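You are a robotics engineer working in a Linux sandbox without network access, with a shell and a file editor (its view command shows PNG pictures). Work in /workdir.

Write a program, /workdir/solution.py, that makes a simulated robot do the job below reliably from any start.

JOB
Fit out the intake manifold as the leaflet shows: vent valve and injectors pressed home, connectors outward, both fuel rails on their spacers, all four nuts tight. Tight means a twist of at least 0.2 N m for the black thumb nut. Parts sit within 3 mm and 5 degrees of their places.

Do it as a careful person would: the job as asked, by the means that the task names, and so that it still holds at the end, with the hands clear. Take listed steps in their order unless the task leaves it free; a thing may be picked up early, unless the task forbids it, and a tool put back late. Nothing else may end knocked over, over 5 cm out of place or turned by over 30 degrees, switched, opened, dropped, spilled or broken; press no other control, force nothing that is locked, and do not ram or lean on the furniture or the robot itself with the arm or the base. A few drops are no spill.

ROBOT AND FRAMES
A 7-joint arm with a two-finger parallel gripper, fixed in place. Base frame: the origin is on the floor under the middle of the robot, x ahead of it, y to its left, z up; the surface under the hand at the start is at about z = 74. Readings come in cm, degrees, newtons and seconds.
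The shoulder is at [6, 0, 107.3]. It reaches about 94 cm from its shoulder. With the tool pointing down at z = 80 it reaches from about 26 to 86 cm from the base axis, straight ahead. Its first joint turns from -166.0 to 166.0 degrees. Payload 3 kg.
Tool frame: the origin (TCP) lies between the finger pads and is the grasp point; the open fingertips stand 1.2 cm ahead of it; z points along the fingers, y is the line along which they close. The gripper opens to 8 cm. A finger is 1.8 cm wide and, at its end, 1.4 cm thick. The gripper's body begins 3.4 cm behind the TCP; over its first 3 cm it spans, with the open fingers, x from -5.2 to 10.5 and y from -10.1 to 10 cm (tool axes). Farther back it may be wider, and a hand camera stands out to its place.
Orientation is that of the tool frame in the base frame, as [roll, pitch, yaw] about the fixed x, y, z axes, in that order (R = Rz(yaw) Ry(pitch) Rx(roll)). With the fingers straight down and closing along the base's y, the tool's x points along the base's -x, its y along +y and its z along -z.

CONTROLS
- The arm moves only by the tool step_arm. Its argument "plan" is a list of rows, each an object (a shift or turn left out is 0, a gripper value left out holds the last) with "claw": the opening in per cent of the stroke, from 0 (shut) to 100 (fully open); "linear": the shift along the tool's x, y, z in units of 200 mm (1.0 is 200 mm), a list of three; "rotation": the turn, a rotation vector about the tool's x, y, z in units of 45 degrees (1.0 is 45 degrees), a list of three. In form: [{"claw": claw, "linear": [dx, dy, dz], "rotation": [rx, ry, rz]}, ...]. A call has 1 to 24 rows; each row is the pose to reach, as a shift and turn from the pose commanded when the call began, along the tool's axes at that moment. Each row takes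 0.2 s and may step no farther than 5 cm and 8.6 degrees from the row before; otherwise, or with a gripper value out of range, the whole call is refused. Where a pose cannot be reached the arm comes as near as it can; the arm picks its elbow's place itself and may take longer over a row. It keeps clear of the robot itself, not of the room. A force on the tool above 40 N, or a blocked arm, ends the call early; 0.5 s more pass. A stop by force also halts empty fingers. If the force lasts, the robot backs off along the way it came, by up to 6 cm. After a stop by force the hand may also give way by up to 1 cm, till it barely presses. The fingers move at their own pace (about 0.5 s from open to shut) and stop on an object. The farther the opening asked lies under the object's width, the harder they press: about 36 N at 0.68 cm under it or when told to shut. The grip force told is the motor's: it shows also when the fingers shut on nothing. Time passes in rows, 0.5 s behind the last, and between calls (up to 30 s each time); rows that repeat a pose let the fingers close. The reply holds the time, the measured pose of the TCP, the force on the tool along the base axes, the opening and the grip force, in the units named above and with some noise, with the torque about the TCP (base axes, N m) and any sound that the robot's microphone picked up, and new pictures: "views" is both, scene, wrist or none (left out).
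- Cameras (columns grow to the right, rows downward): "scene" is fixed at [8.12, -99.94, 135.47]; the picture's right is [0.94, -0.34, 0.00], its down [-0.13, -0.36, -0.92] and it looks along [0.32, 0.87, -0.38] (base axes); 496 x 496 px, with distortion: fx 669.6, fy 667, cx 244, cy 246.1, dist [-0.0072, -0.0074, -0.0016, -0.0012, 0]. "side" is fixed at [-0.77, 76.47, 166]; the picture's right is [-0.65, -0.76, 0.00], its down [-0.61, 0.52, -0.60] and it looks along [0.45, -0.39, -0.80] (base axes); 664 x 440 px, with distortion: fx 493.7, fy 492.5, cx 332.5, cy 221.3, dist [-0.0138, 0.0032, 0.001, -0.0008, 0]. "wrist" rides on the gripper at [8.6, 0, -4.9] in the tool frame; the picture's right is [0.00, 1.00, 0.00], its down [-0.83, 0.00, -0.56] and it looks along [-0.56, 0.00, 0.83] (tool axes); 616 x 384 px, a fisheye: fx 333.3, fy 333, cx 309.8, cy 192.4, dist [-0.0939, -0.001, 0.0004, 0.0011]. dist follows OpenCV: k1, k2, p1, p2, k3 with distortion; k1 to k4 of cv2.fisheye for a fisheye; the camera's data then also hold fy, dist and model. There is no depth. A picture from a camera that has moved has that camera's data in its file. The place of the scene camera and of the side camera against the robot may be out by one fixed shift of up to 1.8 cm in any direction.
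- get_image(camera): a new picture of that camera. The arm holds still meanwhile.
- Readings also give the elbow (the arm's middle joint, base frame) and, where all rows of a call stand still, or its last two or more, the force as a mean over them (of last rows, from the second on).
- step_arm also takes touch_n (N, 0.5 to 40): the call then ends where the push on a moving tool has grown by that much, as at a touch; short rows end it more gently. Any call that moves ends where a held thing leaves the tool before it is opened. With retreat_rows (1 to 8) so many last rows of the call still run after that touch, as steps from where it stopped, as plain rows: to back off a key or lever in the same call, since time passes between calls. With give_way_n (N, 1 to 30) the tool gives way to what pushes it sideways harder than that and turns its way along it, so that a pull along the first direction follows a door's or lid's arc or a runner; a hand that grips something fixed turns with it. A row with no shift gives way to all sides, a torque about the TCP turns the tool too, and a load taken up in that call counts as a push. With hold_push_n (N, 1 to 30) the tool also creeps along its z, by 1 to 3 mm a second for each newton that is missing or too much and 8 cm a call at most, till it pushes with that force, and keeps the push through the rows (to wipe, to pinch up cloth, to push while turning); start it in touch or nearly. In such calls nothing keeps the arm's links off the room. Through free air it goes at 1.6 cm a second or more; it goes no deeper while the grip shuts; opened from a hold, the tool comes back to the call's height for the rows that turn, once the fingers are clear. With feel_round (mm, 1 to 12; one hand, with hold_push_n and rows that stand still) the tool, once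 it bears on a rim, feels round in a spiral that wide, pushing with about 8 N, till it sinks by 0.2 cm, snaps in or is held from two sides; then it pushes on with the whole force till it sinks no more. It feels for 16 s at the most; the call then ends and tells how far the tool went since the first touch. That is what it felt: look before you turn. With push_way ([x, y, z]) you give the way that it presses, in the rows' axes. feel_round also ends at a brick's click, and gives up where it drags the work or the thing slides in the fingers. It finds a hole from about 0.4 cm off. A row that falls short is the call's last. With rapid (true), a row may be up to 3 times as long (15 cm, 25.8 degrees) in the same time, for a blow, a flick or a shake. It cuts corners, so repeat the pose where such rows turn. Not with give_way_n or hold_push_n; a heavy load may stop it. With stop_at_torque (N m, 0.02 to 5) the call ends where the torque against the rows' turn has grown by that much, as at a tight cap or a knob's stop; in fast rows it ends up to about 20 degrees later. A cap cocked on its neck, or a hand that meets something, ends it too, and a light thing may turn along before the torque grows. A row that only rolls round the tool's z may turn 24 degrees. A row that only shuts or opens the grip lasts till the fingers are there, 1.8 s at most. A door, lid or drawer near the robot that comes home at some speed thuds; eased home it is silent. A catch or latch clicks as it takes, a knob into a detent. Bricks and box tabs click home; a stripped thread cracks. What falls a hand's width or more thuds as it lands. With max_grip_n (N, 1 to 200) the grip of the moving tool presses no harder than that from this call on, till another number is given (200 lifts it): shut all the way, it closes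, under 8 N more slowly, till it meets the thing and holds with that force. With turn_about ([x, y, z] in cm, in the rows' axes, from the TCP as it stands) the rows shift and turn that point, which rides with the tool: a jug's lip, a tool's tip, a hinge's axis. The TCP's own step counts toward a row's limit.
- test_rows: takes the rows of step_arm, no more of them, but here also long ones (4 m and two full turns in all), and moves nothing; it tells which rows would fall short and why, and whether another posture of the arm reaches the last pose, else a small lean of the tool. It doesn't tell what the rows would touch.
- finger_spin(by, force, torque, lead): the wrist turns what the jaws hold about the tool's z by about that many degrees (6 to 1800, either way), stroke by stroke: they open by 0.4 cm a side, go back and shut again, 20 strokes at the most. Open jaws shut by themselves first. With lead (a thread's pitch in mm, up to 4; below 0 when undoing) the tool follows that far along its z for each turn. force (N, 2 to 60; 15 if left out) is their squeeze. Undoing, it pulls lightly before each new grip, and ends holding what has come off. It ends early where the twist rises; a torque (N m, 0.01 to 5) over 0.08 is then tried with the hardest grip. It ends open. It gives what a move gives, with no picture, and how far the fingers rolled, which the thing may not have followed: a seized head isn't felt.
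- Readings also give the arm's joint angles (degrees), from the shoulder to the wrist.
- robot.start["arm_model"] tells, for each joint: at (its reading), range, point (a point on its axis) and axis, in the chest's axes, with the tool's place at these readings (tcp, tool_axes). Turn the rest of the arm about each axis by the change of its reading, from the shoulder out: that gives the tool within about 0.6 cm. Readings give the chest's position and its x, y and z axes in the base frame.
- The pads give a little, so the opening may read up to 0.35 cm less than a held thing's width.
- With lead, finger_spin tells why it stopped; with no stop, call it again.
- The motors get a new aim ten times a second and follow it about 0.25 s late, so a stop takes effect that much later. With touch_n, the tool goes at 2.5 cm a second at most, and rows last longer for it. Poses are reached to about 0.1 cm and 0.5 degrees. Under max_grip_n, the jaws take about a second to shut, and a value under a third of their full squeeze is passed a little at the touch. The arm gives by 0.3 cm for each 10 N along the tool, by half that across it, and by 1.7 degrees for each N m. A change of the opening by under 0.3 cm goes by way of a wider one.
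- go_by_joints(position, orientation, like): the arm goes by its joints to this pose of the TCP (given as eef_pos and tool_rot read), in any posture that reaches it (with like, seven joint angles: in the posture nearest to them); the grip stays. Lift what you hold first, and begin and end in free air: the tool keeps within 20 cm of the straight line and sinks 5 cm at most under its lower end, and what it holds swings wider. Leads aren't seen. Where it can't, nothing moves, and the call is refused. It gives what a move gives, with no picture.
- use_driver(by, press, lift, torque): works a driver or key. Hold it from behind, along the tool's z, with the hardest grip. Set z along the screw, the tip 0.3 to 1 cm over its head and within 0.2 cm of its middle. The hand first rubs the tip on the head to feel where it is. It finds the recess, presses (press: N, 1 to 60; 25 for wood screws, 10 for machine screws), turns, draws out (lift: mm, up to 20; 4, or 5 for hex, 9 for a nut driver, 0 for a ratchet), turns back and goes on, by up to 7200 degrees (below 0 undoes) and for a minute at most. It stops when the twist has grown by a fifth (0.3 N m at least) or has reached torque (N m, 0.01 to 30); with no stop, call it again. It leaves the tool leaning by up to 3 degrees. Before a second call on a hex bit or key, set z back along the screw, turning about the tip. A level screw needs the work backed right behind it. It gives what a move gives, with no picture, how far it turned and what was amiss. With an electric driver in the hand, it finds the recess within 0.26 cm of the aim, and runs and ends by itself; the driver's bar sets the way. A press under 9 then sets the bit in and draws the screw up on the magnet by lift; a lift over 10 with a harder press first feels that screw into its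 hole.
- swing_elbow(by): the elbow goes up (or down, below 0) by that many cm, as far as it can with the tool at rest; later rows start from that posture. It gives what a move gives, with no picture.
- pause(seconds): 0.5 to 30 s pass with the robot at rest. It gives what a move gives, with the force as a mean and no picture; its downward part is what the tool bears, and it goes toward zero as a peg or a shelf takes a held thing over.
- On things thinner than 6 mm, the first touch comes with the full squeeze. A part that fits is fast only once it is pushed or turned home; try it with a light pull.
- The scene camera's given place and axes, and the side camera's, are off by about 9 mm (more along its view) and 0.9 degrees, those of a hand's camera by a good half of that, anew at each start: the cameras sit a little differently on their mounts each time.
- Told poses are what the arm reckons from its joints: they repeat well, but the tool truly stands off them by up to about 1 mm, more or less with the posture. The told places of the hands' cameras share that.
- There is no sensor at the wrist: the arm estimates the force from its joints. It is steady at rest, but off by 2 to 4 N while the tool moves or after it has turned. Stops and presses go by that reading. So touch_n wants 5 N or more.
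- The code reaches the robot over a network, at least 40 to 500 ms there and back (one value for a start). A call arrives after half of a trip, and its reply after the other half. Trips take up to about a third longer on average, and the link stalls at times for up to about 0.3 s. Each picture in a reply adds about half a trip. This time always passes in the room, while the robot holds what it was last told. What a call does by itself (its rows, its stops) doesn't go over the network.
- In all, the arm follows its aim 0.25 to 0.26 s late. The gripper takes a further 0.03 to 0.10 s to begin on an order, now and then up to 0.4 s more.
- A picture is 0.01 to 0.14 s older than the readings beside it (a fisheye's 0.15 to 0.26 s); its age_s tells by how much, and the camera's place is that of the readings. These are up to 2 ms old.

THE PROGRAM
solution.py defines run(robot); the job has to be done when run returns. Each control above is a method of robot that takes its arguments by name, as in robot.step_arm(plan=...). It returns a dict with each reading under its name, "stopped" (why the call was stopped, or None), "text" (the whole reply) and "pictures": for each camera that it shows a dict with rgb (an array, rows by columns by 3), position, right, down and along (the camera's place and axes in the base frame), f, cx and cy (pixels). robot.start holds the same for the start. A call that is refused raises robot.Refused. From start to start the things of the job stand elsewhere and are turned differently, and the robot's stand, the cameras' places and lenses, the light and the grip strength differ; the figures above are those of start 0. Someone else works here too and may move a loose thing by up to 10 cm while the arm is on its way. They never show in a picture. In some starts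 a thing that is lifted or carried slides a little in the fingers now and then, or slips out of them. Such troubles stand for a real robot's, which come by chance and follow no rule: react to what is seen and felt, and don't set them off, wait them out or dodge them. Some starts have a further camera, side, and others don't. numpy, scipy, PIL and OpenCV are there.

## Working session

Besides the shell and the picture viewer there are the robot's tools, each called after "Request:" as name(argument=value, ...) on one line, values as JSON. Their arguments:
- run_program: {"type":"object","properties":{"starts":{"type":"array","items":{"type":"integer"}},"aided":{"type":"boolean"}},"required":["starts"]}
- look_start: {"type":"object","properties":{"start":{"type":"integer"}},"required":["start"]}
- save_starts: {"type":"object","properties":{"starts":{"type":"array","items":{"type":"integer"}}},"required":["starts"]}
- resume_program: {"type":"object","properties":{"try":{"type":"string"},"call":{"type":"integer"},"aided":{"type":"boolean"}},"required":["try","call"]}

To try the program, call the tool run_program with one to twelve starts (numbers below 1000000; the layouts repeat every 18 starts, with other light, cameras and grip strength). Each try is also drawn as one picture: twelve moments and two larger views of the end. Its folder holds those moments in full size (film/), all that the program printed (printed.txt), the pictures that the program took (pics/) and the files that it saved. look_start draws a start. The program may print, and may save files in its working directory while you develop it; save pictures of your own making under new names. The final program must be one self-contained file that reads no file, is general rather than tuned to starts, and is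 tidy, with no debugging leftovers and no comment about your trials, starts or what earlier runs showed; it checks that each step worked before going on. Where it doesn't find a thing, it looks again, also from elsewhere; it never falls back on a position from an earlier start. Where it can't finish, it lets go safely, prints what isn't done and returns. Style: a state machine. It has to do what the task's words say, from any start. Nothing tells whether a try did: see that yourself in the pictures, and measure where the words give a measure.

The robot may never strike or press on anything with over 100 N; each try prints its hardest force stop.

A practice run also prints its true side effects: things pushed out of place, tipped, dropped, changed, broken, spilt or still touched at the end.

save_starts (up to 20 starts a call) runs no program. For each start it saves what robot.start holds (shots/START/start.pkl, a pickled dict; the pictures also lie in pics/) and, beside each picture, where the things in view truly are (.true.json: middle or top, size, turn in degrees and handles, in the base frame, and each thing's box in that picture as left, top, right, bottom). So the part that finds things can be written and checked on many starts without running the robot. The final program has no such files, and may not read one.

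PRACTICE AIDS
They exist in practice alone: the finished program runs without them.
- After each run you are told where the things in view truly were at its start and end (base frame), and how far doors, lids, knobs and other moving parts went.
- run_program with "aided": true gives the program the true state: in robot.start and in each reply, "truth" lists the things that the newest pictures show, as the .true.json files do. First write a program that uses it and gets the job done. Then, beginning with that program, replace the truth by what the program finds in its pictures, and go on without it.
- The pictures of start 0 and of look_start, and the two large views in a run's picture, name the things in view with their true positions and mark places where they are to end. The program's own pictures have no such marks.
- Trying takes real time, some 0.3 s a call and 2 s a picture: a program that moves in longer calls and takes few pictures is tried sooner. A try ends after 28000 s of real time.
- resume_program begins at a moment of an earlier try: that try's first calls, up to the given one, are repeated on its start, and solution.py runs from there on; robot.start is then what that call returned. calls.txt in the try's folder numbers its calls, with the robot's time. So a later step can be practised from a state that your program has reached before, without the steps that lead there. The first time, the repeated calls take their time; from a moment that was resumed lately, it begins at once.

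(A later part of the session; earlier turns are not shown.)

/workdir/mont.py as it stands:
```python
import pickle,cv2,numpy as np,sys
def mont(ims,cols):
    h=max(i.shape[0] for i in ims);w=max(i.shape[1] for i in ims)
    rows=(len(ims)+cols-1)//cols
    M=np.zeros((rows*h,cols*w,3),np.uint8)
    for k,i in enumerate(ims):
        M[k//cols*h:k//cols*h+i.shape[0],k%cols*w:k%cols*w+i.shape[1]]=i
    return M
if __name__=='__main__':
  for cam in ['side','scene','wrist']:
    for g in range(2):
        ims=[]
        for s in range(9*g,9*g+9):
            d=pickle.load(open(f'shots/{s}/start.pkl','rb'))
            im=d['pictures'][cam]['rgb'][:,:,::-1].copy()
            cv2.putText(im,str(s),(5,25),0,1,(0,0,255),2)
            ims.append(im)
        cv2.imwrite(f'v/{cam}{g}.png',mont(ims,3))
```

View /workdir/v/a.png

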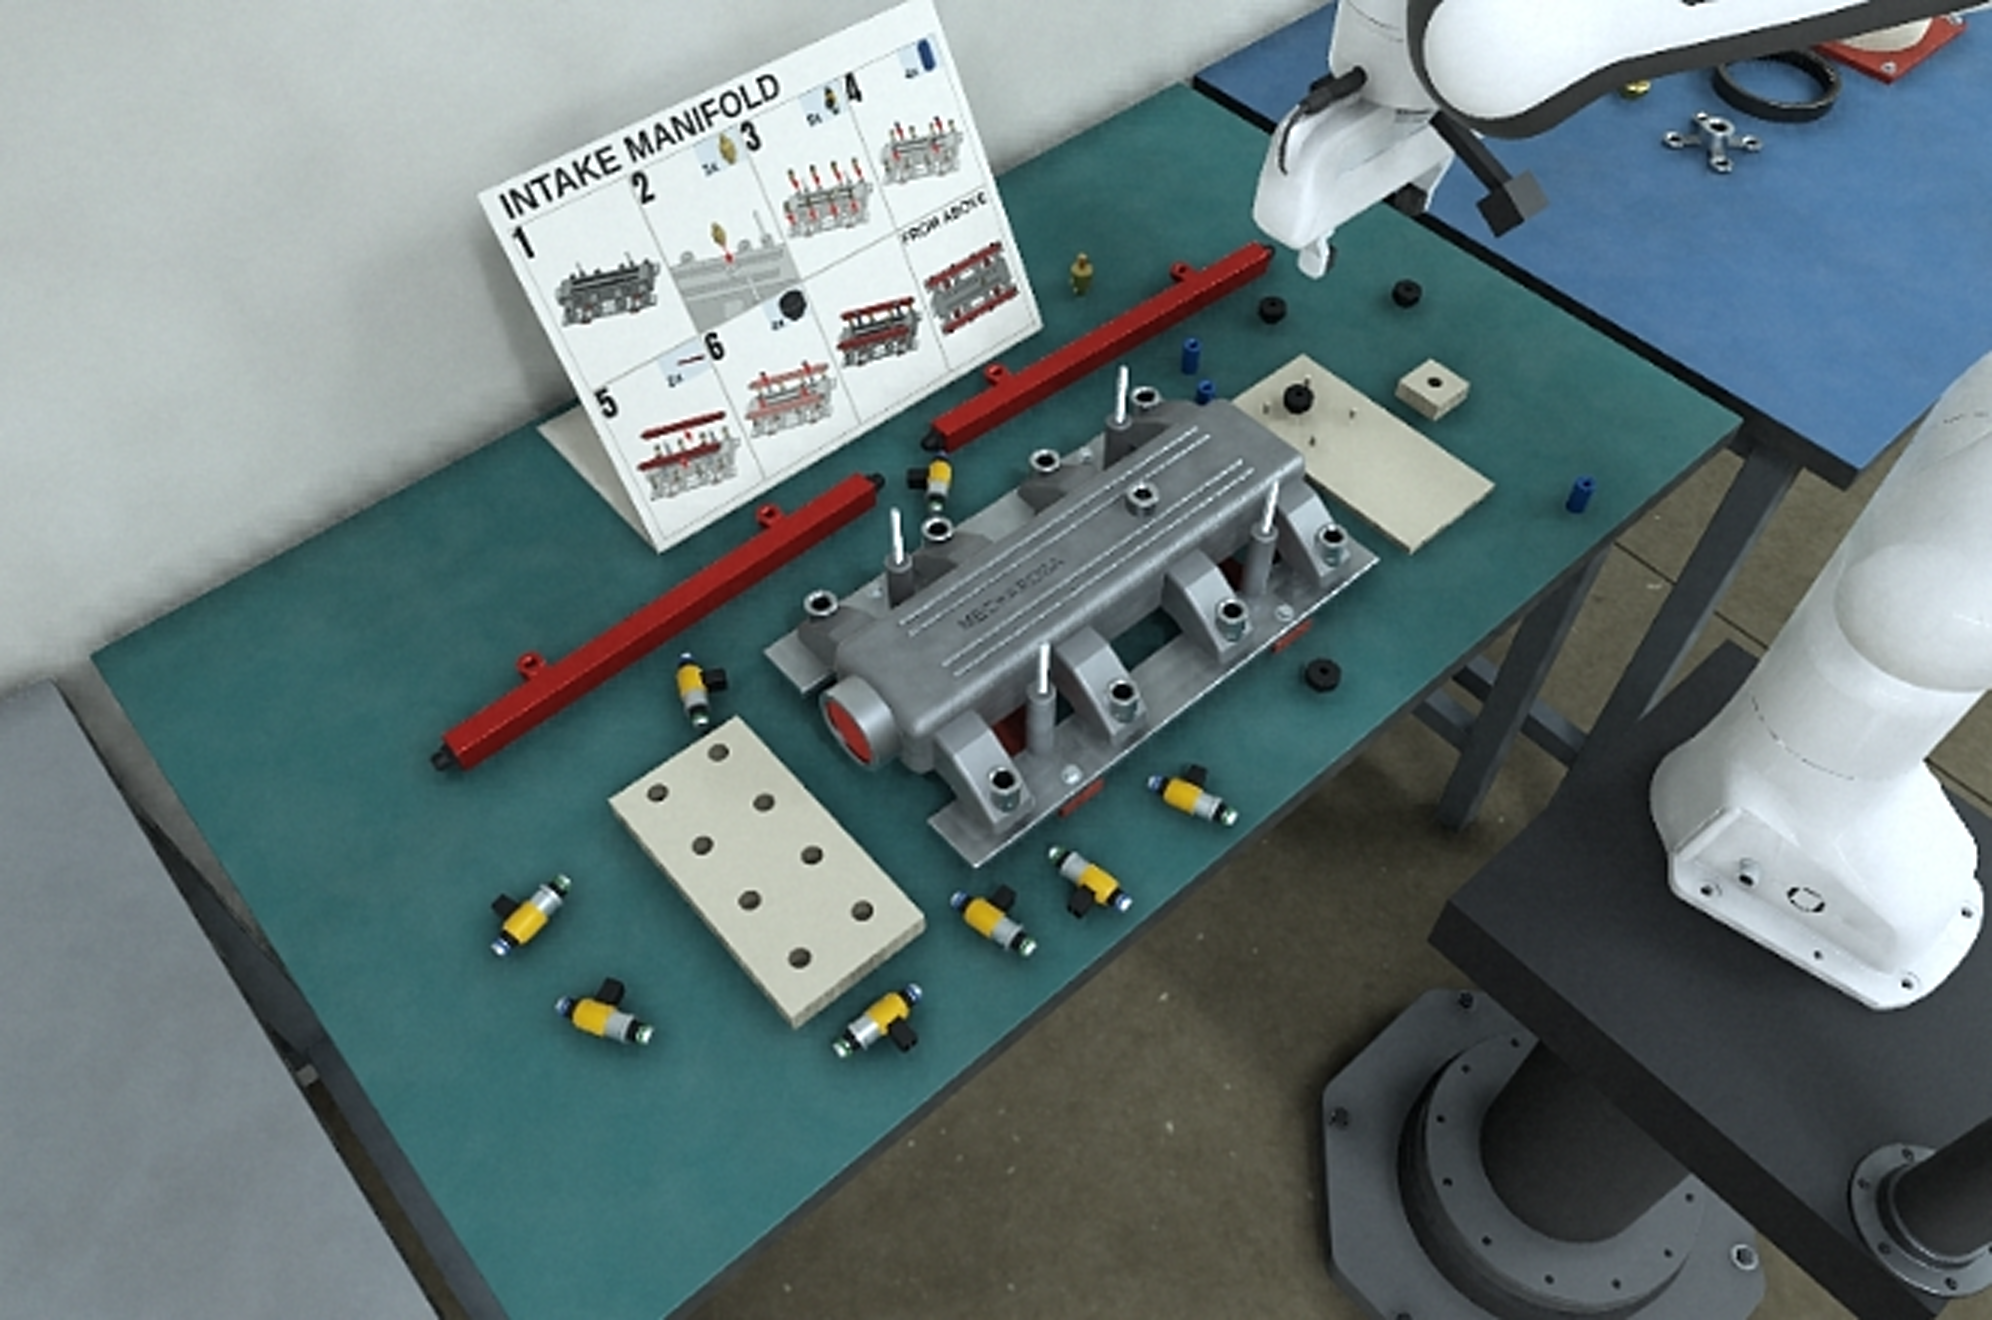

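View /workdir/v/side0.png

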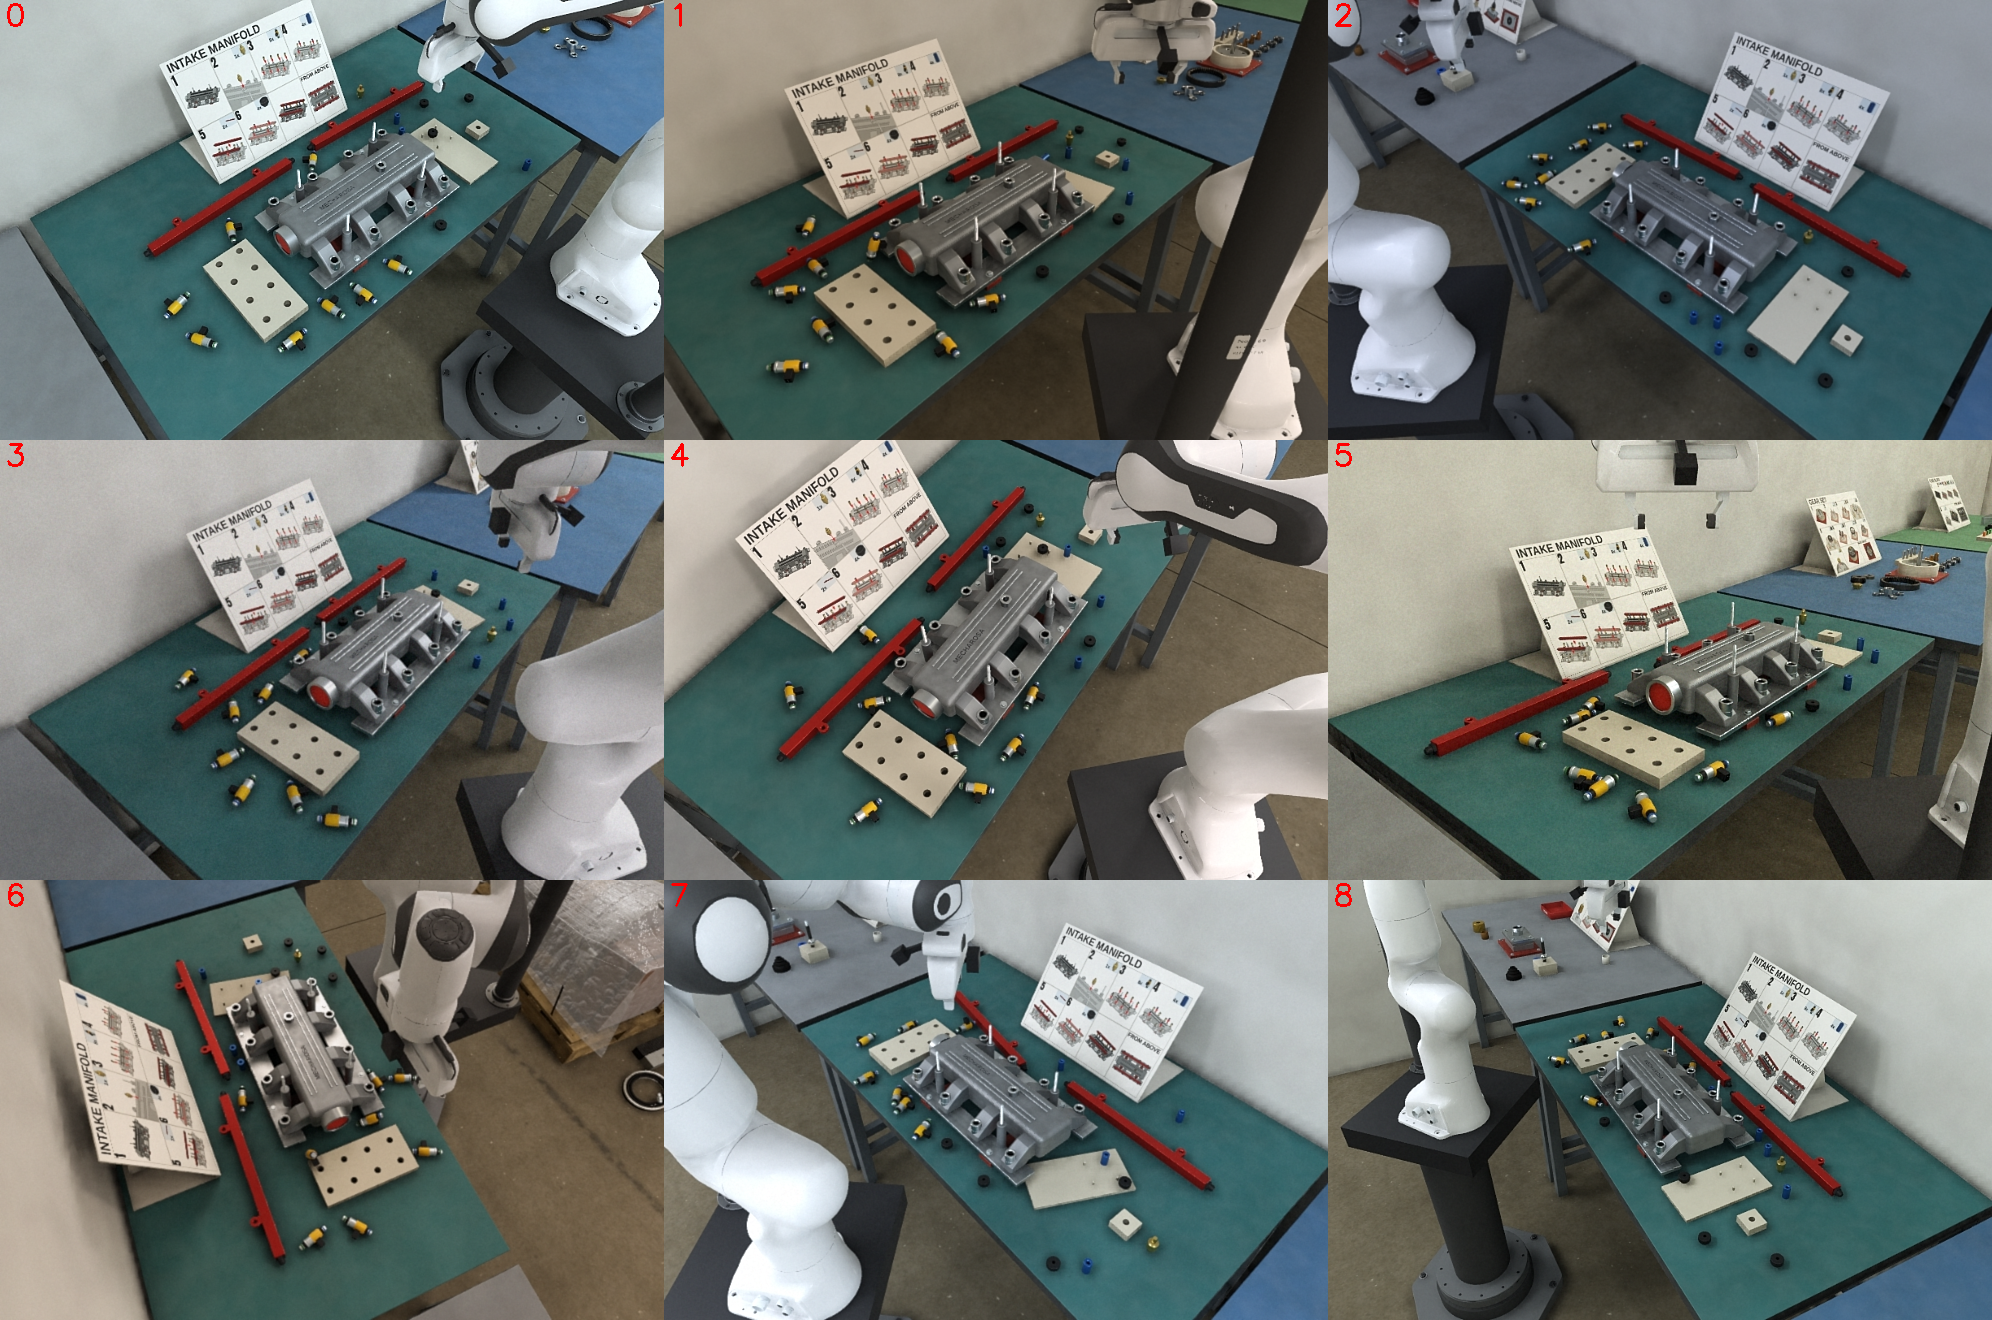

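View /workdir/v/side1.png

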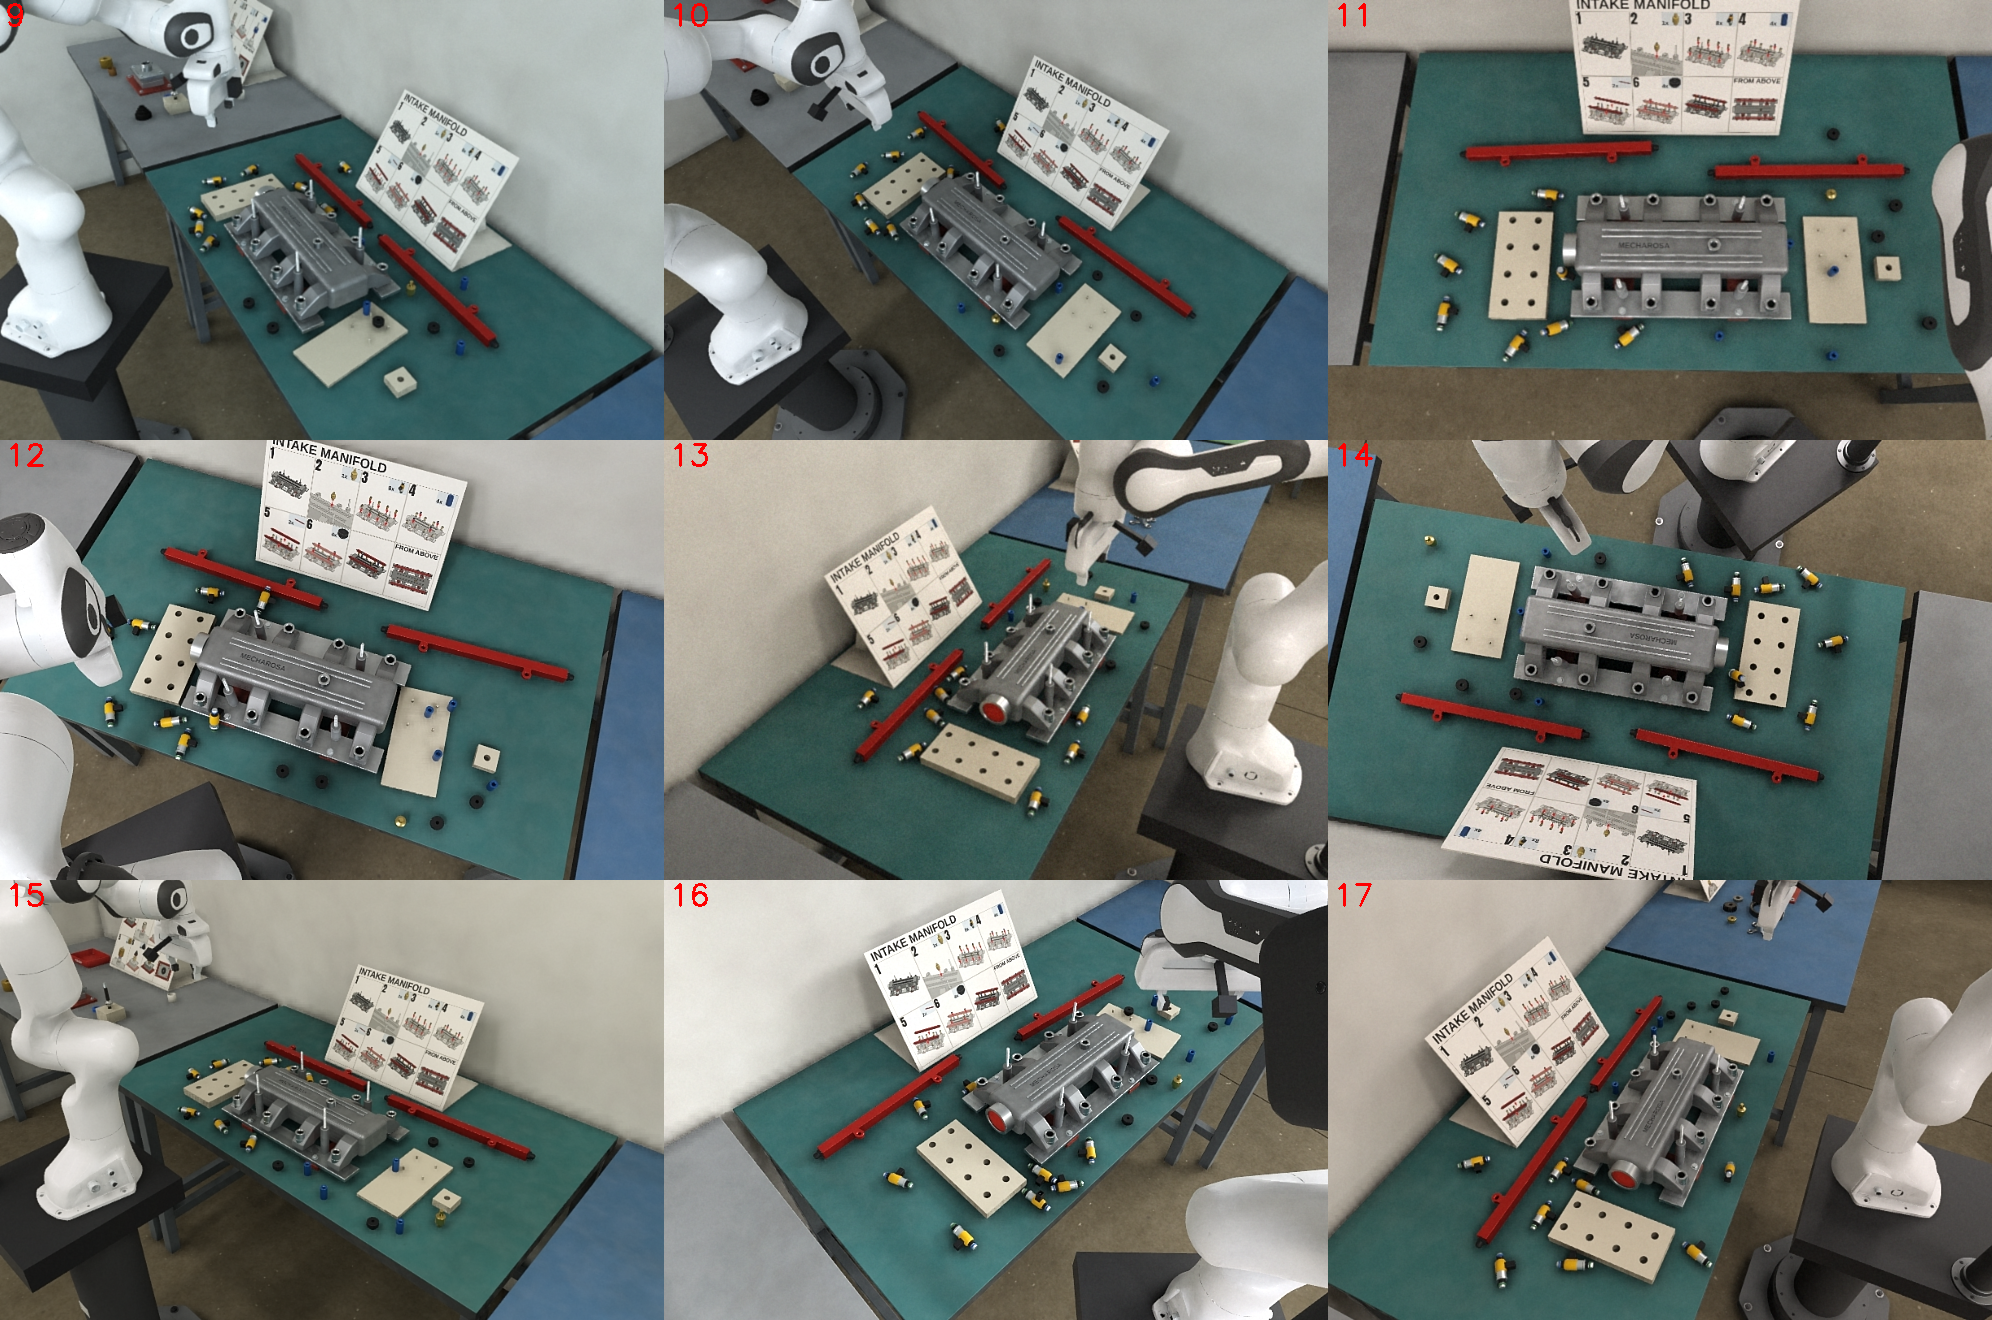

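```bash
cd /workdir; cat > tr.py <<'E'
import json,glob
def truth(s):
    out={}
    for f in glob.glob(f'shots/{s}/pics/*.true.json'):
        for t in json.load(open(f))['things']:
            out[(t['name'],tuple(t['centre']))]=t
    return sorted(out.values(),key=lambda t:t['name'])
if __name__=='__main__':
  for s in range(18):
    print('start',s)
    d={}
    for t in truth(s):
        d.setdefault(t['name'],[]).append(t)
    for n,l in d.items():
        if 'inj' in n or 'fuel rail' in n: print('  ',n[5:9],' '.join('(%.0f,%.0f,%.1f y%d t%d)'%(*t['centre'],t['yaw'],t['tilt']) for t in l))
        else: print('  ',n,' '.join('(%.0f,%.0f,%.1f%s)'%(*t['centre'],' t%d'%t['tilt'] if t['tilt'] else '') for t in l))
  print({t['name']:t['size'] for s in range(18) for t in truth(s)})
E
python3 tr.py
```

```text
start 0
   black thumb nut (55,-6,75.6) (59,-25,74.8)
   inje (33,40,74.9 y-81 t90) (34,57,74.9 y0 t90) (35,46,74.9 y102 t90) (57,70,74.9 y-165 t90) (34,29,74.9 y109 t90) (64,50,74.9 y67 t90) (47,69,74.9 y120 t90) (70,24,74.9 y46 t90)
   rail (73,48,75.2 y-88 t0) (73,0,75.2 y-92 t0)
   rail spacer (54,2,75.5) (66,-3,75.5) (32,-16,75.5) (61,-0,75.5)
start 1
   black thumb nut (26,29,74.8) (43,10,74.8)
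   inje (18,39,74.9 y15 t90) (32,62,76.9 y32 t23) (4,72,74.9 y2 t90) (21,77,74.9 y7 t90) (13,67,74.9 y131 t90) (29,72,74.9 y134 t90) (9,47,74.9 y-53 t90) (41,79,74.9 y-91 t90)
   rail (39,70,75.2 y-45 t0) (74,35,75.2 y-45 t0)
   rail spacer (64,4,75.5) (69,25,74.8 t90) (70,18,75.5) (50,7,75.5)
start 2
   black thumb nut (91,14,74.8) (51,10,74.8) (66,-3,74.8)
   inje (36,68,74.9 y92 t90) (31,61,74.9 y121 t90) (22,49,74.9 y-48 t90) (19,39,74.9 y76 t90) (15,47,74.9 y-104 t90) (33,24,74.9 y111 t90) (46,60,74.9 y94 t90) (20,56,74.9 y82 t90)
   rail (58,60,75.2 y-43 t0) (90,28,75.2 y-46 t0)
   rail spacer (56,4,75.5) (61,3,75.5) (60,-2,75.5)
start 3
   black thumb nut (19,-74,74.8) (27,-67,74.8)
   inje (40,-8,74.9 y77 t90) (56,-15,74.9 y150 t90) (43,-50,74.9 y-49 t90) (59,-23,74.9 y120 t90) (46,-12,74.9 y13 t90) (52,-39,74.9 y154 t90) (68,-45,74.9 y-29 t90) (59,-34,74.9 y-172 t90)
   rail (56,-46,75.2 y-135 t0) (24,-78,75.2 y-136 t0)
   rail spacer (3,-43,75.5) (-12,-65,75.5) (2,-82,75.5) (-10,-56,75.5)
start 4
   black thumb nut (76,24,74.8) (44,10,74.8)
   inje (33,25,74.9 y57 t90) (15,60,74.9 y29 t90) (25,44,74.9 y96 t90) (22,31,74.9 y41 t90) (37,58,74.9 y-177 t90) (54,58,74.9 y-53 t90) (15,40,74.9 y-20 t90) (42,74,74.9 y100 t90)
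   rail (42,60,75.2 y132 t0) (80,30,75.2 y-44 t0)
   rail spacer (54,5,75.5) (69,9,76.3) (39,14,75.5) (73,28,75.5)
start 5
   black thumb nut (75,7,75.6) (40,15,74.8)
   inje (36,23,74.9 y-146 t90) (18,57,74.9 y-30 t90) (16,54,74.9 y-131 t90) (38,58,74.9 y32 t90) (31,65,74.9 y142 t90) (18,37,74.9 y37 t90) (43,56,74.9 y62 t90) (10,48,74.9 y-75 t90)
   rail (43,68,75.2 y-44 t0) (76,29,75.2 y-45 t0)
   rail spacer (63,-7,75.5) (49,5,75.5) (71,-7,75.5) (66,11,74.8 t90)
start 6
   black thumb nut (23,-6,74.8) (22,-17,74.8)
   inje (26,27,74.9 y-174 t90) (24,48,74.9 y65 t90) (20,29,74.9 y67 t90) (33,37,75.5 y-106 t58) (46,57,74.9 y-143 t90) (57,20,74.9 y162 t90) (55,56,74.9 y-73 t90) (49,40,76.8 y-174 t27)
   rail (63,37,75.2 y-91 t0) (61,-8,75.2 y-89 t0)
   rail spacer (56,6,75.5) (55,-21,75.5) (55,11,75.5) (43,-11,76.3)
start 7
   black thumb nut (62,25,75.6) (47,6,74.8)
   inje (-5,69,74.9 y-32 t90) (6,75,74.9 y137 t90) (10,47,74.9 y-179 t90) (12,44,74.9 y157 t90) (18,36,74.9 y-21 t90) (0,52,74.9 y134 t90) (22,77,75.7 y-46 t90) (23,67,75.5 y-20 t58)
   rail (29,77,75.2 y-56 t0) (66,41,75.2 y-45 t0)
   rail spacer (76,45,75.5) (58,30,76.3) (49,62,75.5) (53,6,75.5)
start 8
   black thumb nut (42,8,74.8) (66,-6,75.6)
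   inje (27,47,74.9 y-142 t90) (39,53,74.9 y-175 t90) (20,43,74.9 y143 t90) (35,16,74.9 y74 t90) (18,29,74.9 y87 t90) (55,38,74.9 y-170 t90) (46,44,74.9 y-34 t90) (26,57,74.9 y30 t90)
   rail (54,48,75.2 y-45 t0) (85,16,75.2 y-44 t0)
   rail spacer (88,-3,75.5) (82,9,75.5) (64,28,75.5) (79,14,75.5)
start 9
   black thumb nut (40,14,74.8) (47,8,74.8)
   inje (14,42,74.9 y66 t90) (23,31,74.9 y176 t90) (38,62,74.9 y-114 t90) (17,36,74.9 y21 t90) (12,57,74.9 y117 t90) (21,66,74.9 y153 t90) (48,53,74.9 y51 t90) (46,74,74.9 y42 t90)
   rail (46,63,75.2 y-45 t0) (78,30,75.2 y-45 t0)
   rail spacer (59,39,75.5) (65,18,76.3) (85,31,75.5) (85,12,75.5)
start 10
   black thumb nut (66,-60,74.8) (68,-47,74.8)
   inje (48,24,74.9 y100 t90) (58,22,74.9 y51 t90) (66,3,74.9 y131 t90) (41,15,74.9 y169 t90) (41,1,74.9 y163 t90) (89,7,74.9 y-20 t90) (70,23,74.9 y84 t90) (38,6,74.9 y-5 t90)
   rail (76,9,75.2 y-94 t0) (76,-49,75.2 y-90 t0)
   rail spacer (39,-29,75.5) (45,-54,76.3) (59,-42,75.5) (56,-72,75.5)
start 11
   black thumb nut (30,-58,74.8) (10,-44,74.8)
   inje (84,16,74.9 y-77 t90) (62,16,74.9 y13 t90) (88,7,74.9 y-67 t90) (66,-0,77.3 y-69 t0) (60,8,75.5 y162 t58) (50,-1,74.9 y175 t90) (81,-8,74.9 y-52 t90) (77,22,74.9 y39 t90)
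   rail (86,-16,75.2 y48 t0) (48,-52,75.2 y-134 t0)
   rail spacer (40,-36,75.5) (37,-13,75.5) (19,-26,75.5) (30,-38,76.3)
start 12
   black thumb nut (62,-5,74.8) (53,-5,74.8)
   inje (15,30,74.9 y140 t90) (32,61,74.9 y56 t90) (22,32,76.9 y129 t23) (4,44,74.9 y167 t90) (15,60,74.9 y-130 t90) (7,62,74.9 y117 t90) (14,37,74.9 y-106 t90) (43,54,75.4 y100 t66)
   rail (41,63,75.2 y-47 t0) (77,22,75.2 y138 t0)
   rail spacer (62,15,76.3) (66,-4,75.5) (67,14,76.3) (59,6,76.3)
start 13
   black thumb nut (36,-17,74.8) (64,-34,74.8)
   inje (36,3,74.9 y-178 t90) (33,14,74.9 y1 t90) (66,11,74.9 y63 t90) (34,29,74.9 y12 t90) (62,30,74.9 y-21 t90) (67,4,74.9 y-11 t90) (80,21,74.9 y7 t90) (64,18,74.9 y70 t90)
   rail (72,17,75.2 y-90 t0) (72,-36,75.2 y-91 t0)
   rail spacer (67,-23,75.5) (41,-48,75.5) (47,-28,75.5) (51,-33,76.3)
start 14
   black thumb nut (85,10,74.8) (76,18,74.8)
   inje (32,17,74.9 y160 t90) (10,34,74.9 y-167 t90) (14,49,74.9 y-111 t90) (18,30,74.9 y62 t90) (36,43,76.8 y173 t26) (28,58,74.9 y128 t90) (25,26,74.9 y141 t90) (40,50,74.9 y32 t90)
   rail (48,55,75.2 y-49 t0) (84,20,75.2 y-47 t0)
   rail spacer (73,22,75.5) (54,-4,75.5) (65,4,75.5) (67,8,75.5)
start 15
   black thumb nut (64,-59,74.8) (64,-48,74.8)
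   inje (35,-5,74.9 y166 t90) (45,22,74.9 y-8 t90) (55,22,74.9 y-97 t90) (32,6,74.9 y20 t90) (34,-15,74.9 y-57 t90) (65,2,74.9 y77 t90) (66,-5,74.9 y-40 t90) (66,11,74.9 y-122 t90)
   rail (74,-1,75.2 y-89 t0) (73,-48,75.2 y94 t0)
   rail spacer (36,-33,75.5) (50,-48,76.3) (36,-59,75.5) (33,-41,75.5)
start 16
   black thumb nut (59,0,74.8) (47,8,74.8)
   inje (39,18,74.9 y-90 t90) (50,54,74.9 y118 t90) (32,28,74.9 y-37 t90) (31,23,74.9 y-168 t90) (27,29,75.7 y140 t90) (31,56,74.9 y156 t90) (18,43,74.9 y-45 t90) (57,43,74.9 y-137 t90)
   rail (50,60,75.2 y137 t0) (88,18,75.2 y-49 t0)
   rail spacer (78,-2,76.3) (82,-24,75.5) (67,-11,75.5) (89,-6,75.5)
start 17
   black thumb nut (64,-32,74.8) (60,-38,74.8)
   inje (59,27,74.9 y84 t90) (33,13,75.5 y-172 t58) (32,32,74.9 y71 t90) (64,49,74.9 y39 t90) (53,43,74.9 y112 t90) (83,33,74.9 y-48 t90) (63,37,74.9 y1 t90) (65,27,74.9 y-2 t90)
   rail (72,27,75.2 y-90 t0) (72,-17,75.2 y-91 t0)
   rail spacer (66,-22,75.5) (66,1,75.5) (34,-26,75.5) (66,-27,75.5)
{'black thumb nut': [2.6, 2.6, 1.7], 'fuel injector': [1.9, 3.6, 6.6], 'fuel rail': [42.2, 4.5, 2.4], 'rail spacer': [1.6, 1.6, 3.0]}
```

```bash
cd /workdir; mkdir -p ex; cat > ex/base.py <<'E'
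import numpy as np, pickle, time, os, sys
from scipy.spatial.transform import Rotation as Rot
CAM_P=np.array([8.6,0,-4.9]); 
CAM_R=np.array([[0,1,0],[-0.8266,0,-0.5628],[-0.5628,0,0.8266]]).T
def unit(v): v=np.asarray(v,float); return v/np.linalg.norm(v)
def down(yaw):
    return Rot.from_euler('xyz',[180,0,180+yaw],degrees=True).as_matrix()
class Bot:
    def __init__(s,robot):
        s.r=robot; s.log=[]; s.take(robot.start)
    def take(s,o,tag=''):
        if 'eef_pos' in o:
            s.o=o; s.p=np.array(o['eef_pos'],float); s.R=Rot.from_euler('xyz',o['tool_rot'],degrees=True).as_matrix()
        o=dict(o); o['tag']=tag; o.setdefault('eef_pos',s.o['eef_pos']); o.setdefault('tool_rot',s.o['tool_rot'])
        s.log.append(o); return o
    def move(s,p,R=None,claw=None,views=None,step=4.0,ang=8.0,tag='',hold=0,**kw):
        R=s.R if R is None else R; p=np.asarray(p,float)
        while True:
            d=s.R.T@(p-s.p); w=Rot.from_matrix(s.R.T@R).as_rotvec(degrees=True)
            n=max(1,int(np.ceil(max(np.linalg.norm(d)/step,np.linalg.norm(w)/ang))))
            m=min(n,24-hold)
            rows=[dict(linear=(d*k/n/20).tolist(),rotation=(w*k/n/45).tolist()) for k in range(1,m+1)]
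            if m==n: rows+=[dict(rows[-1]) for _ in range(hold)]
            if claw is not None:
                for r in rows: r['claw']=claw
            a=dict(kw)
            if views and m==n: a['views']=views
            o=s.take(s.r.step_arm(plan=rows,**a),tag)
            if o['stopped']: print('STOP',tag,o['stopped'])
            if m==n or o['stopped']: return o
    def look(s,target,dist,yaw,tilt=0,tag='',views='wrist'):
        # camera axis: tilt from straight down toward heading yaw
        y=np.radians(yaw);t=np.radians(tilt)
        h=np.array([np.cos(y),np.sin(y),0]); al=h*np.sin(t)+np.array([0,0,-np.cos(t)])
        right=np.array([-np.sin(y),np.cos(y),0]); dn=np.cross(al,right)
        R=np.c_[right,dn,al]@CAM_R.T
        R=Rot.from_matrix(R).as_matrix()
        p=np.asarray(target)-al*dist-R@CAM_P
        o=s.move(p,R,views=views,tag=tag,hold=1)
        print(tag,p.round(1),o['eef_pos'],o['joint angles'],o['time_s'],time.time()%1000)
        return o
    def save(s): pickle.dump(s.log,open('log.pkl','wb'))
E
cat > ex/e1.py <<'E'
def run(robot):
    print(os.getcwd(),os.listdir('.'),os.cpu_count(),sys.version,[a for a in dir(robot) if a[0]!='_'])
    b=Bot(robot)
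    o=b.look([50,22,80],42,0,0,'top'); print(o['text']); print([k for k in o]); print(o.get('truth'))
    b.look([88,32,90],24,0,60,'leafL')
    b.look([88,16,90],24,0,60,'leafR')
    b.look([50,22,80],35,0,0,'top2')
    b.look([50,22,80],35,70,0,'top3')
    b.look([50,22,80],35,-60,0,'top4')
    b.look([50,22,80],30,0,35,'ob1')
    b.look([50,22,80],32,90,35,'ob2')
    b.look([50,22,80],30,0,0,'top5')
    b.look([33.2,42,75],30,40,20,'inj0')
    b.look([34,56.7,75],14,60,30,'inj1')
    b.look([34,56.7,75],14,90,10,'inj2')
    b.look([33.2,42,75],35,40,20,'inj3')
    b.look([60,-3,75],30,0,20,'sm0')
    b.look([58,-5,75],17,0,30,'sm1')
    b.save()
E
cat ex/base.py ex/e1.py > solution.py
```

```text
(no output)
```

Request:
run_program(starts=[0], aided=true)

```text
start 0: the program ran to its end; ended at 43 s after 15 calls; force stops 0; side effects: none; picture: runs/002_start0/film.png
truly, at the start (base frame, cm): rail spacer middle [53.7, 1.7, 75.5], turned 69.0 degrees; rail spacer middle [65.6, -3.4, 75.5], turned -90.0 degrees; rail spacer middle [32.5, -15.7, 75.5], turned -60.0 degrees; rail spacer middle [61.0, -0.4, 75.5], turned -83.0 degrees; fuel rail middle [72.8, 47.8, 75.2], turned -88.0 degrees; fuel rail middle [73.2, 0.5, 75.2], turned -92.0 degrees; fuel injector middle [33.2, 40.2, 74.9], turned -81.0 degrees; fuel injector middle [34.0, 56.7, 74.9], turned 0.0 degrees; fuel injector middle [35.3, 45.8, 74.9], turned 102.0 degrees; fuel injector middle [56.9, 69.8, 74.9], turned -165.0 degrees; fuel injector middle [33.5, 28.7, 74.9], turned 109.0 degrees; fuel injector middle [64.2, 50.1, 74.9], turned 67.0 degrees; fuel injector middle [46.8, 69.3, 74.9], turned 120.0 degrees; fuel injector middle [69.5, 23.9, 74.9], turned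 46.0 degrees; black thumb nut middle [55.4, -6.2, 75.6], turned 177.0 degrees; black thumb nut middle [58.8, -25.4, 74.8], turned 117.0 degrees
truly, at the end (base frame, cm): rail spacer middle [53.7, 1.7, 75.5], turned 69.0 degrees; rail spacer middle [65.6, -3.4, 75.5], turned -90.0 degrees; rail spacer middle [32.5, -15.7, 75.5], turned -60.0 degrees; rail spacer middle [61.0, -0.4, 75.5], turned -83.0 degrees; fuel rail middle [72.8, 47.8, 75.2], turned -88.0 degrees; fuel rail middle [73.2, 0.5, 75.2], turned -92.0 degrees; fuel injector middle [33.2, 40.2, 74.9], turned -81.0 degrees; fuel injector middle [34.0, 56.7, 74.9], turned 0.0 degrees; fuel injector middle [35.3, 45.8, 74.9], turned 102.0 degrees; fuel injector middle [56.9, 69.8, 74.9], turned -165.0 degrees; fuel injector middle [33.5, 28.7, 74.9], turned 109.0 degrees; fuel injector middle [64.2, 50.1, 74.9], turned 67.0 degrees; fuel injector middle [46.8, 69.3, 74.9], turned 120.0 degrees; fuel injector middle [69.5, 23.9, 74.9], turned 46.0 degrees; black thumb nut middle [55.4, -6.2, 75.6], turned 177.0 degrees; black thumb nut middle [58.8, -25.4, 74.8], turned 117.0 degrees
re': [56.9, 69.8, 74.9], 'size': [1.9, 3.6, 6.6], 'yaw': -165.0, 'tilt': 90, 'foot_top_z': [73.8, 76.0]}, {'name': 'fuel injector', 'centre': [33.5, 28.7, 74.9], 'size': [1.9, 3.6, 6.6], 'yaw': 109.0, 'tilt': 90, 'foot_top_z': [73.8, 76.0]}, {'name': 'fuel injector', 'centre': [64.2, 50.1, 74.9], 'size': [1.9, 3.6, 6.6], 'yaw': 67.0, 'tilt': 90, 'foot_top_z': [73.8, 76.0]}, {'name': 'fuel injector', 'centre': [46.8, 69.3, 74.9], 'size': [1.9, 3.6, 6.6], 'yaw': 120.0, 'tilt': 90, 'foot_top_z': [73.8, 76.0]}, {'name': 'fuel injector', 'centre': [69.5, 23.9, 74.9], 'size': [1.9, 3.6, 6.6], 'yaw': 46.0, 'tilt': 90, 'foot_top_z':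 [73.8, 76.0]}, {'name': 'black thumb nut', 'centre': [55.4, -6.2, 75.6], 'size': [2.6, 2.6, 1.7], 'yaw': 177.0, 'tilt': 0, 'foot_top_z': [74.8, 76.5]}, {'name': 'black thumb nut', 'centre': [58.8, -25.4, 74.8], 'size': [2.6, 2.6, 1.7], 'yaw': 117.0, 'tilt': 0, 'foot_top_z': [74.0, 75.7]}]
leafL [ 77.1  32.  101.3] [77.1, 32.02, 101.3] [25.6, 33.9, -0.1, 86.1, -17.4, 37.8, 37.1] 4.8 362.74824380874634
leafR [ 77.1  16.  101.3] [77.06, 16.02, 101.4] [12.3, 24.1, 0.8, 102.5, -12.0, 28.8, 22.1] 7.1 366.5752456188202
top2 [ 54.4  22.  106.1] [54.35, 22.06, 106.16] [12.0, 18.4, 9.2, 94.0, 9.1, 99.7, 20.6] 9.8 371.44534969329834
top3 [ 51.5  26.1 106.1] [51.56, 26.11, 106.09] [19.8, 15.5, 19.3, 99.4, -21.6, 96.9, -26.8] 12.7 375.94460368156433
top4 [ 52.2  18.2 106.1] [52.14, 18.23, 106.04] [6.9, -1.5, 3.4, 123.3, 33.7, 74.3, 56.6] 17.2 381.9295926094055
ob1 [41.5 22.  99.8] [41.43, 21.96, 99.77] [16.5, -17.8, 15.6, 149.2, 5.8, 47.3, 27.1] 20.2 386.3232350349426
ob2 [ 50.   12.3 101.4] [49.96, 12.26, 101.4] [20.3, -11.5, -4.8, 140.7, -0.3, 50.6, -74.0] 23.7 390.3250410556793
top5 [ 54.4  22.  101.1] [54.36, 22.01, 101.12] [21.5, 20.5, -1.6, 98.0, 11.5, 94.2, 17.3] 27.2 393.7337007522583
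inj0 [30.8 40.  96.3] [30.79, 40.05, 96.4] [40.3, 2.5, 16.7, 130.3, 3.9, 60.9, 14.5] 29.9 397.25783610343933
inj1 [34.6 57.8 81.6] [34.65, 57.69, 81.5] [51.0, 39.7, 13.9, 100.9, -12.4, 45.6, 11.4] 32.2 400.23123121261597
inj2 [34.  60.1 80.8] [33.95, 60.05, 80.86] [57.2, 54.3, 14.8, 73.3, -21.0, 77.6, -12.6] 34.4 403.4085159301758
inj3 [ 29.5  38.9 101. ] [29.56, 38.92, 100.95] [42.0, -4.2, 15.0, 130.7, 5.7, 66.9, 14.2] 37.0 406.9657323360443
sm0 [56.9 -3.  96.3] [56.94, -3.01, 96.45] [10.4, 9.0, -13.9, 121.7, 1.3, 63.8, -4.2] 40.8 410.30008244514465
sm1 [57.7 -5.  84.2] [57.67, -4.97, 84.21] [10.0, 19.8, -14.9, 130.5, 8.2, 34.9, -11.3] 42.7 413.3134787082672
```

```bash
cd /workdir; ls
```

```text
ex
mont.py
pics
runs
shots
solution.py
start0
tr.py
v
```

```bash
cd /workdir; ls runs/002_start0 runs/002_start0/pics; head -c 1800 runs/002_start0/printed.txt; echo; head -5 runs/002_start0/calls.txt | cut -c1-300; cat > sh.py <<'E'
import sys,pickle,cv2,glob
from mont import mont
# usage: sh.py run scale cols tag[:cam] ...
d=glob.glob(f'runs/{sys.argv[1]}*')[0]
L=pickle.load(open(d+'/log.pkl','rb')); sc=float(sys.argv[2]); ims=[]
for t in sys.argv[4:]:
    t=t.split(':'); cam=t[1] if len(t)>1 and t[1] else 'wrist'
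    for o in L:
        if o['tag']==t[0] and cam in o.get('pictures',{}):
            im=o['pictures'][cam]['rgb'][:,:,::-1]
            if len(t)>2:
                x0,y0,x1,y1=map(int,t[2].split(',')); im=im[y0:y1,x0:x1]
            im=cv2.resize(im,None,fx=sc,fy=sc,interpolation=cv2.INTER_CUBIC); cv2.putText(im,t[0],(3,15),0,.5,(0,0,255),1); ims.append(im)
cv2.imwrite('v/a.png',mont(ims,int(sys.argv[3])))
E
python3 sh.py 002 1.6 2 leafL leafR top2 ob1
```

```text
runs/002_start0:
calls.txt
film
film.png
log.pkl
pics
printed.txt
solution.py

runs/002_start0/pics:
000_scene.json
000_scene.png
000_side.json
000_side.png
000_wrist.json
000_wrist.png
001_wrist.json
001_wrist.png
002_wrist.json
002_wrist.png
003_wrist.json
003_wrist.png
005_wrist.json
005_wrist.png
006_wrist.json
006_wrist.png
008_wrist.json
008_wrist.png
009_wrist.json
009_wrist.png
011_wrist.json
011_wrist.png
012_wrist.json
012_wrist.png
014_wrist.json
014_wrist.png
015_wrist.json
015_wrist.png
017_wrist.json
017_wrist.png
018_wrist.json
018_wrist.png
019_wrist.json
019_wrist.png
021_wrist.json
021_wrist.png
/workdir/runs/002_start0 ['.link', 'solution.py', 'printed.txt', 'pics'] 2 3.13.15 (main, Aug  5 2026, 12:25:43) [GCC 15.3.0] ['Refused', 'start']
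top [ 54.4  22.  113.1] [54.28, 22.03, 113.04] [13.9, 16.9, 6.8, 85.9, 10.2, 109.2, 21.7] 1.9 358.7309818267822
time_s: 1.9
eef_pos: [54.28, 22.03, 113.04]
tool_rot: [-179.9, -34.1, 179.9]
wrist_force: [0.4, 1.4, -2.4]
torque: [-0.13, 0.11, 0.14]
finger_gap: 8.0
grip_force: 0.2
joint angles: [13.9, 16.9, 6.8, 85.9, 10.2, 109.2, 21.7]
elbow: [22.3, 5.09, 135.12]
joints allow a turn about the tool's z of: [100.0, -240.0]
chest position: [0.02, 0.01, 107.32]
chest axes: [[1.0, 0.0, 0.0], [0.0, 1.0, 0.0], [0.0, 0.0, 1.0]]
['stopped', 'text', 'time_s', 'eef_pos', 'tool_rot', 'wrist_force', 'torque', 'finger_gap', 'grip_force', 'joint angles', 'elbow', "joints allow a turn about the tool's z of", 'chest position', 'chest axes', 'truth', 'pictures', 'tag']
[{'name': 'rail spacer', 'centre': [53.7, 1.7, 75.5], 'size': [1.6, 1.6, 3.0], 'yaw': 69.0, 'tilt': 0, 'foot_top_z': [74.0, 77.0]}, {'name': 'rail spacer', 'centre': [65.6, -3.4, 75.5], 'size': [1.6, 1.6, 3.0], 'yaw': -90.0, 'tilt': 0, 'foot_top_z': [74.0, 77.0]}, {'name': 'rail spacer', 'centre': [32.5, -15.7, 75.5], 'size': [1.6, 1.6, 3.0], 'yaw': -60.0, 'tilt': 0, 'foot_top_z': [74.0, 77.0]}, {'name': 'rail spacer', 'centre': [61.0, -0.4, 75.5], 'size': [1.6, 1.6, 3.0], 'yaw': -83.0, 'tilt': 0, 'foot_top_z': [74.0, 77.0]}, {'name': 'fuel rail', 'centre': [72.8, 47.8, 75.2], 'size': [42.2, 4.5, 2.4], 'yaw': -88.0, 'tilt': 0, 'foot_top_z': [74.0, 76.4]}, {'name': 'fuel rail', 'centre': [73.2, 0.5, 75.2], 'size': [42.2, 4.5, 2.4], 'yaw': -92.0, 'tilt': 0, 'foot_top_z': [74.0, 76.4]}, {'name': 'fuel injector', 'centre': [33.2, 40.2, 74.9], 'size': [1.9, 3.6, 6.6], 'yaw': -81.0, 'ti
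1 1.9 s step_arm
2 4.8 s step_arm
3 7.1 s step_arm
4 9.8 s step_arm
5 12.7 s step_arm
```

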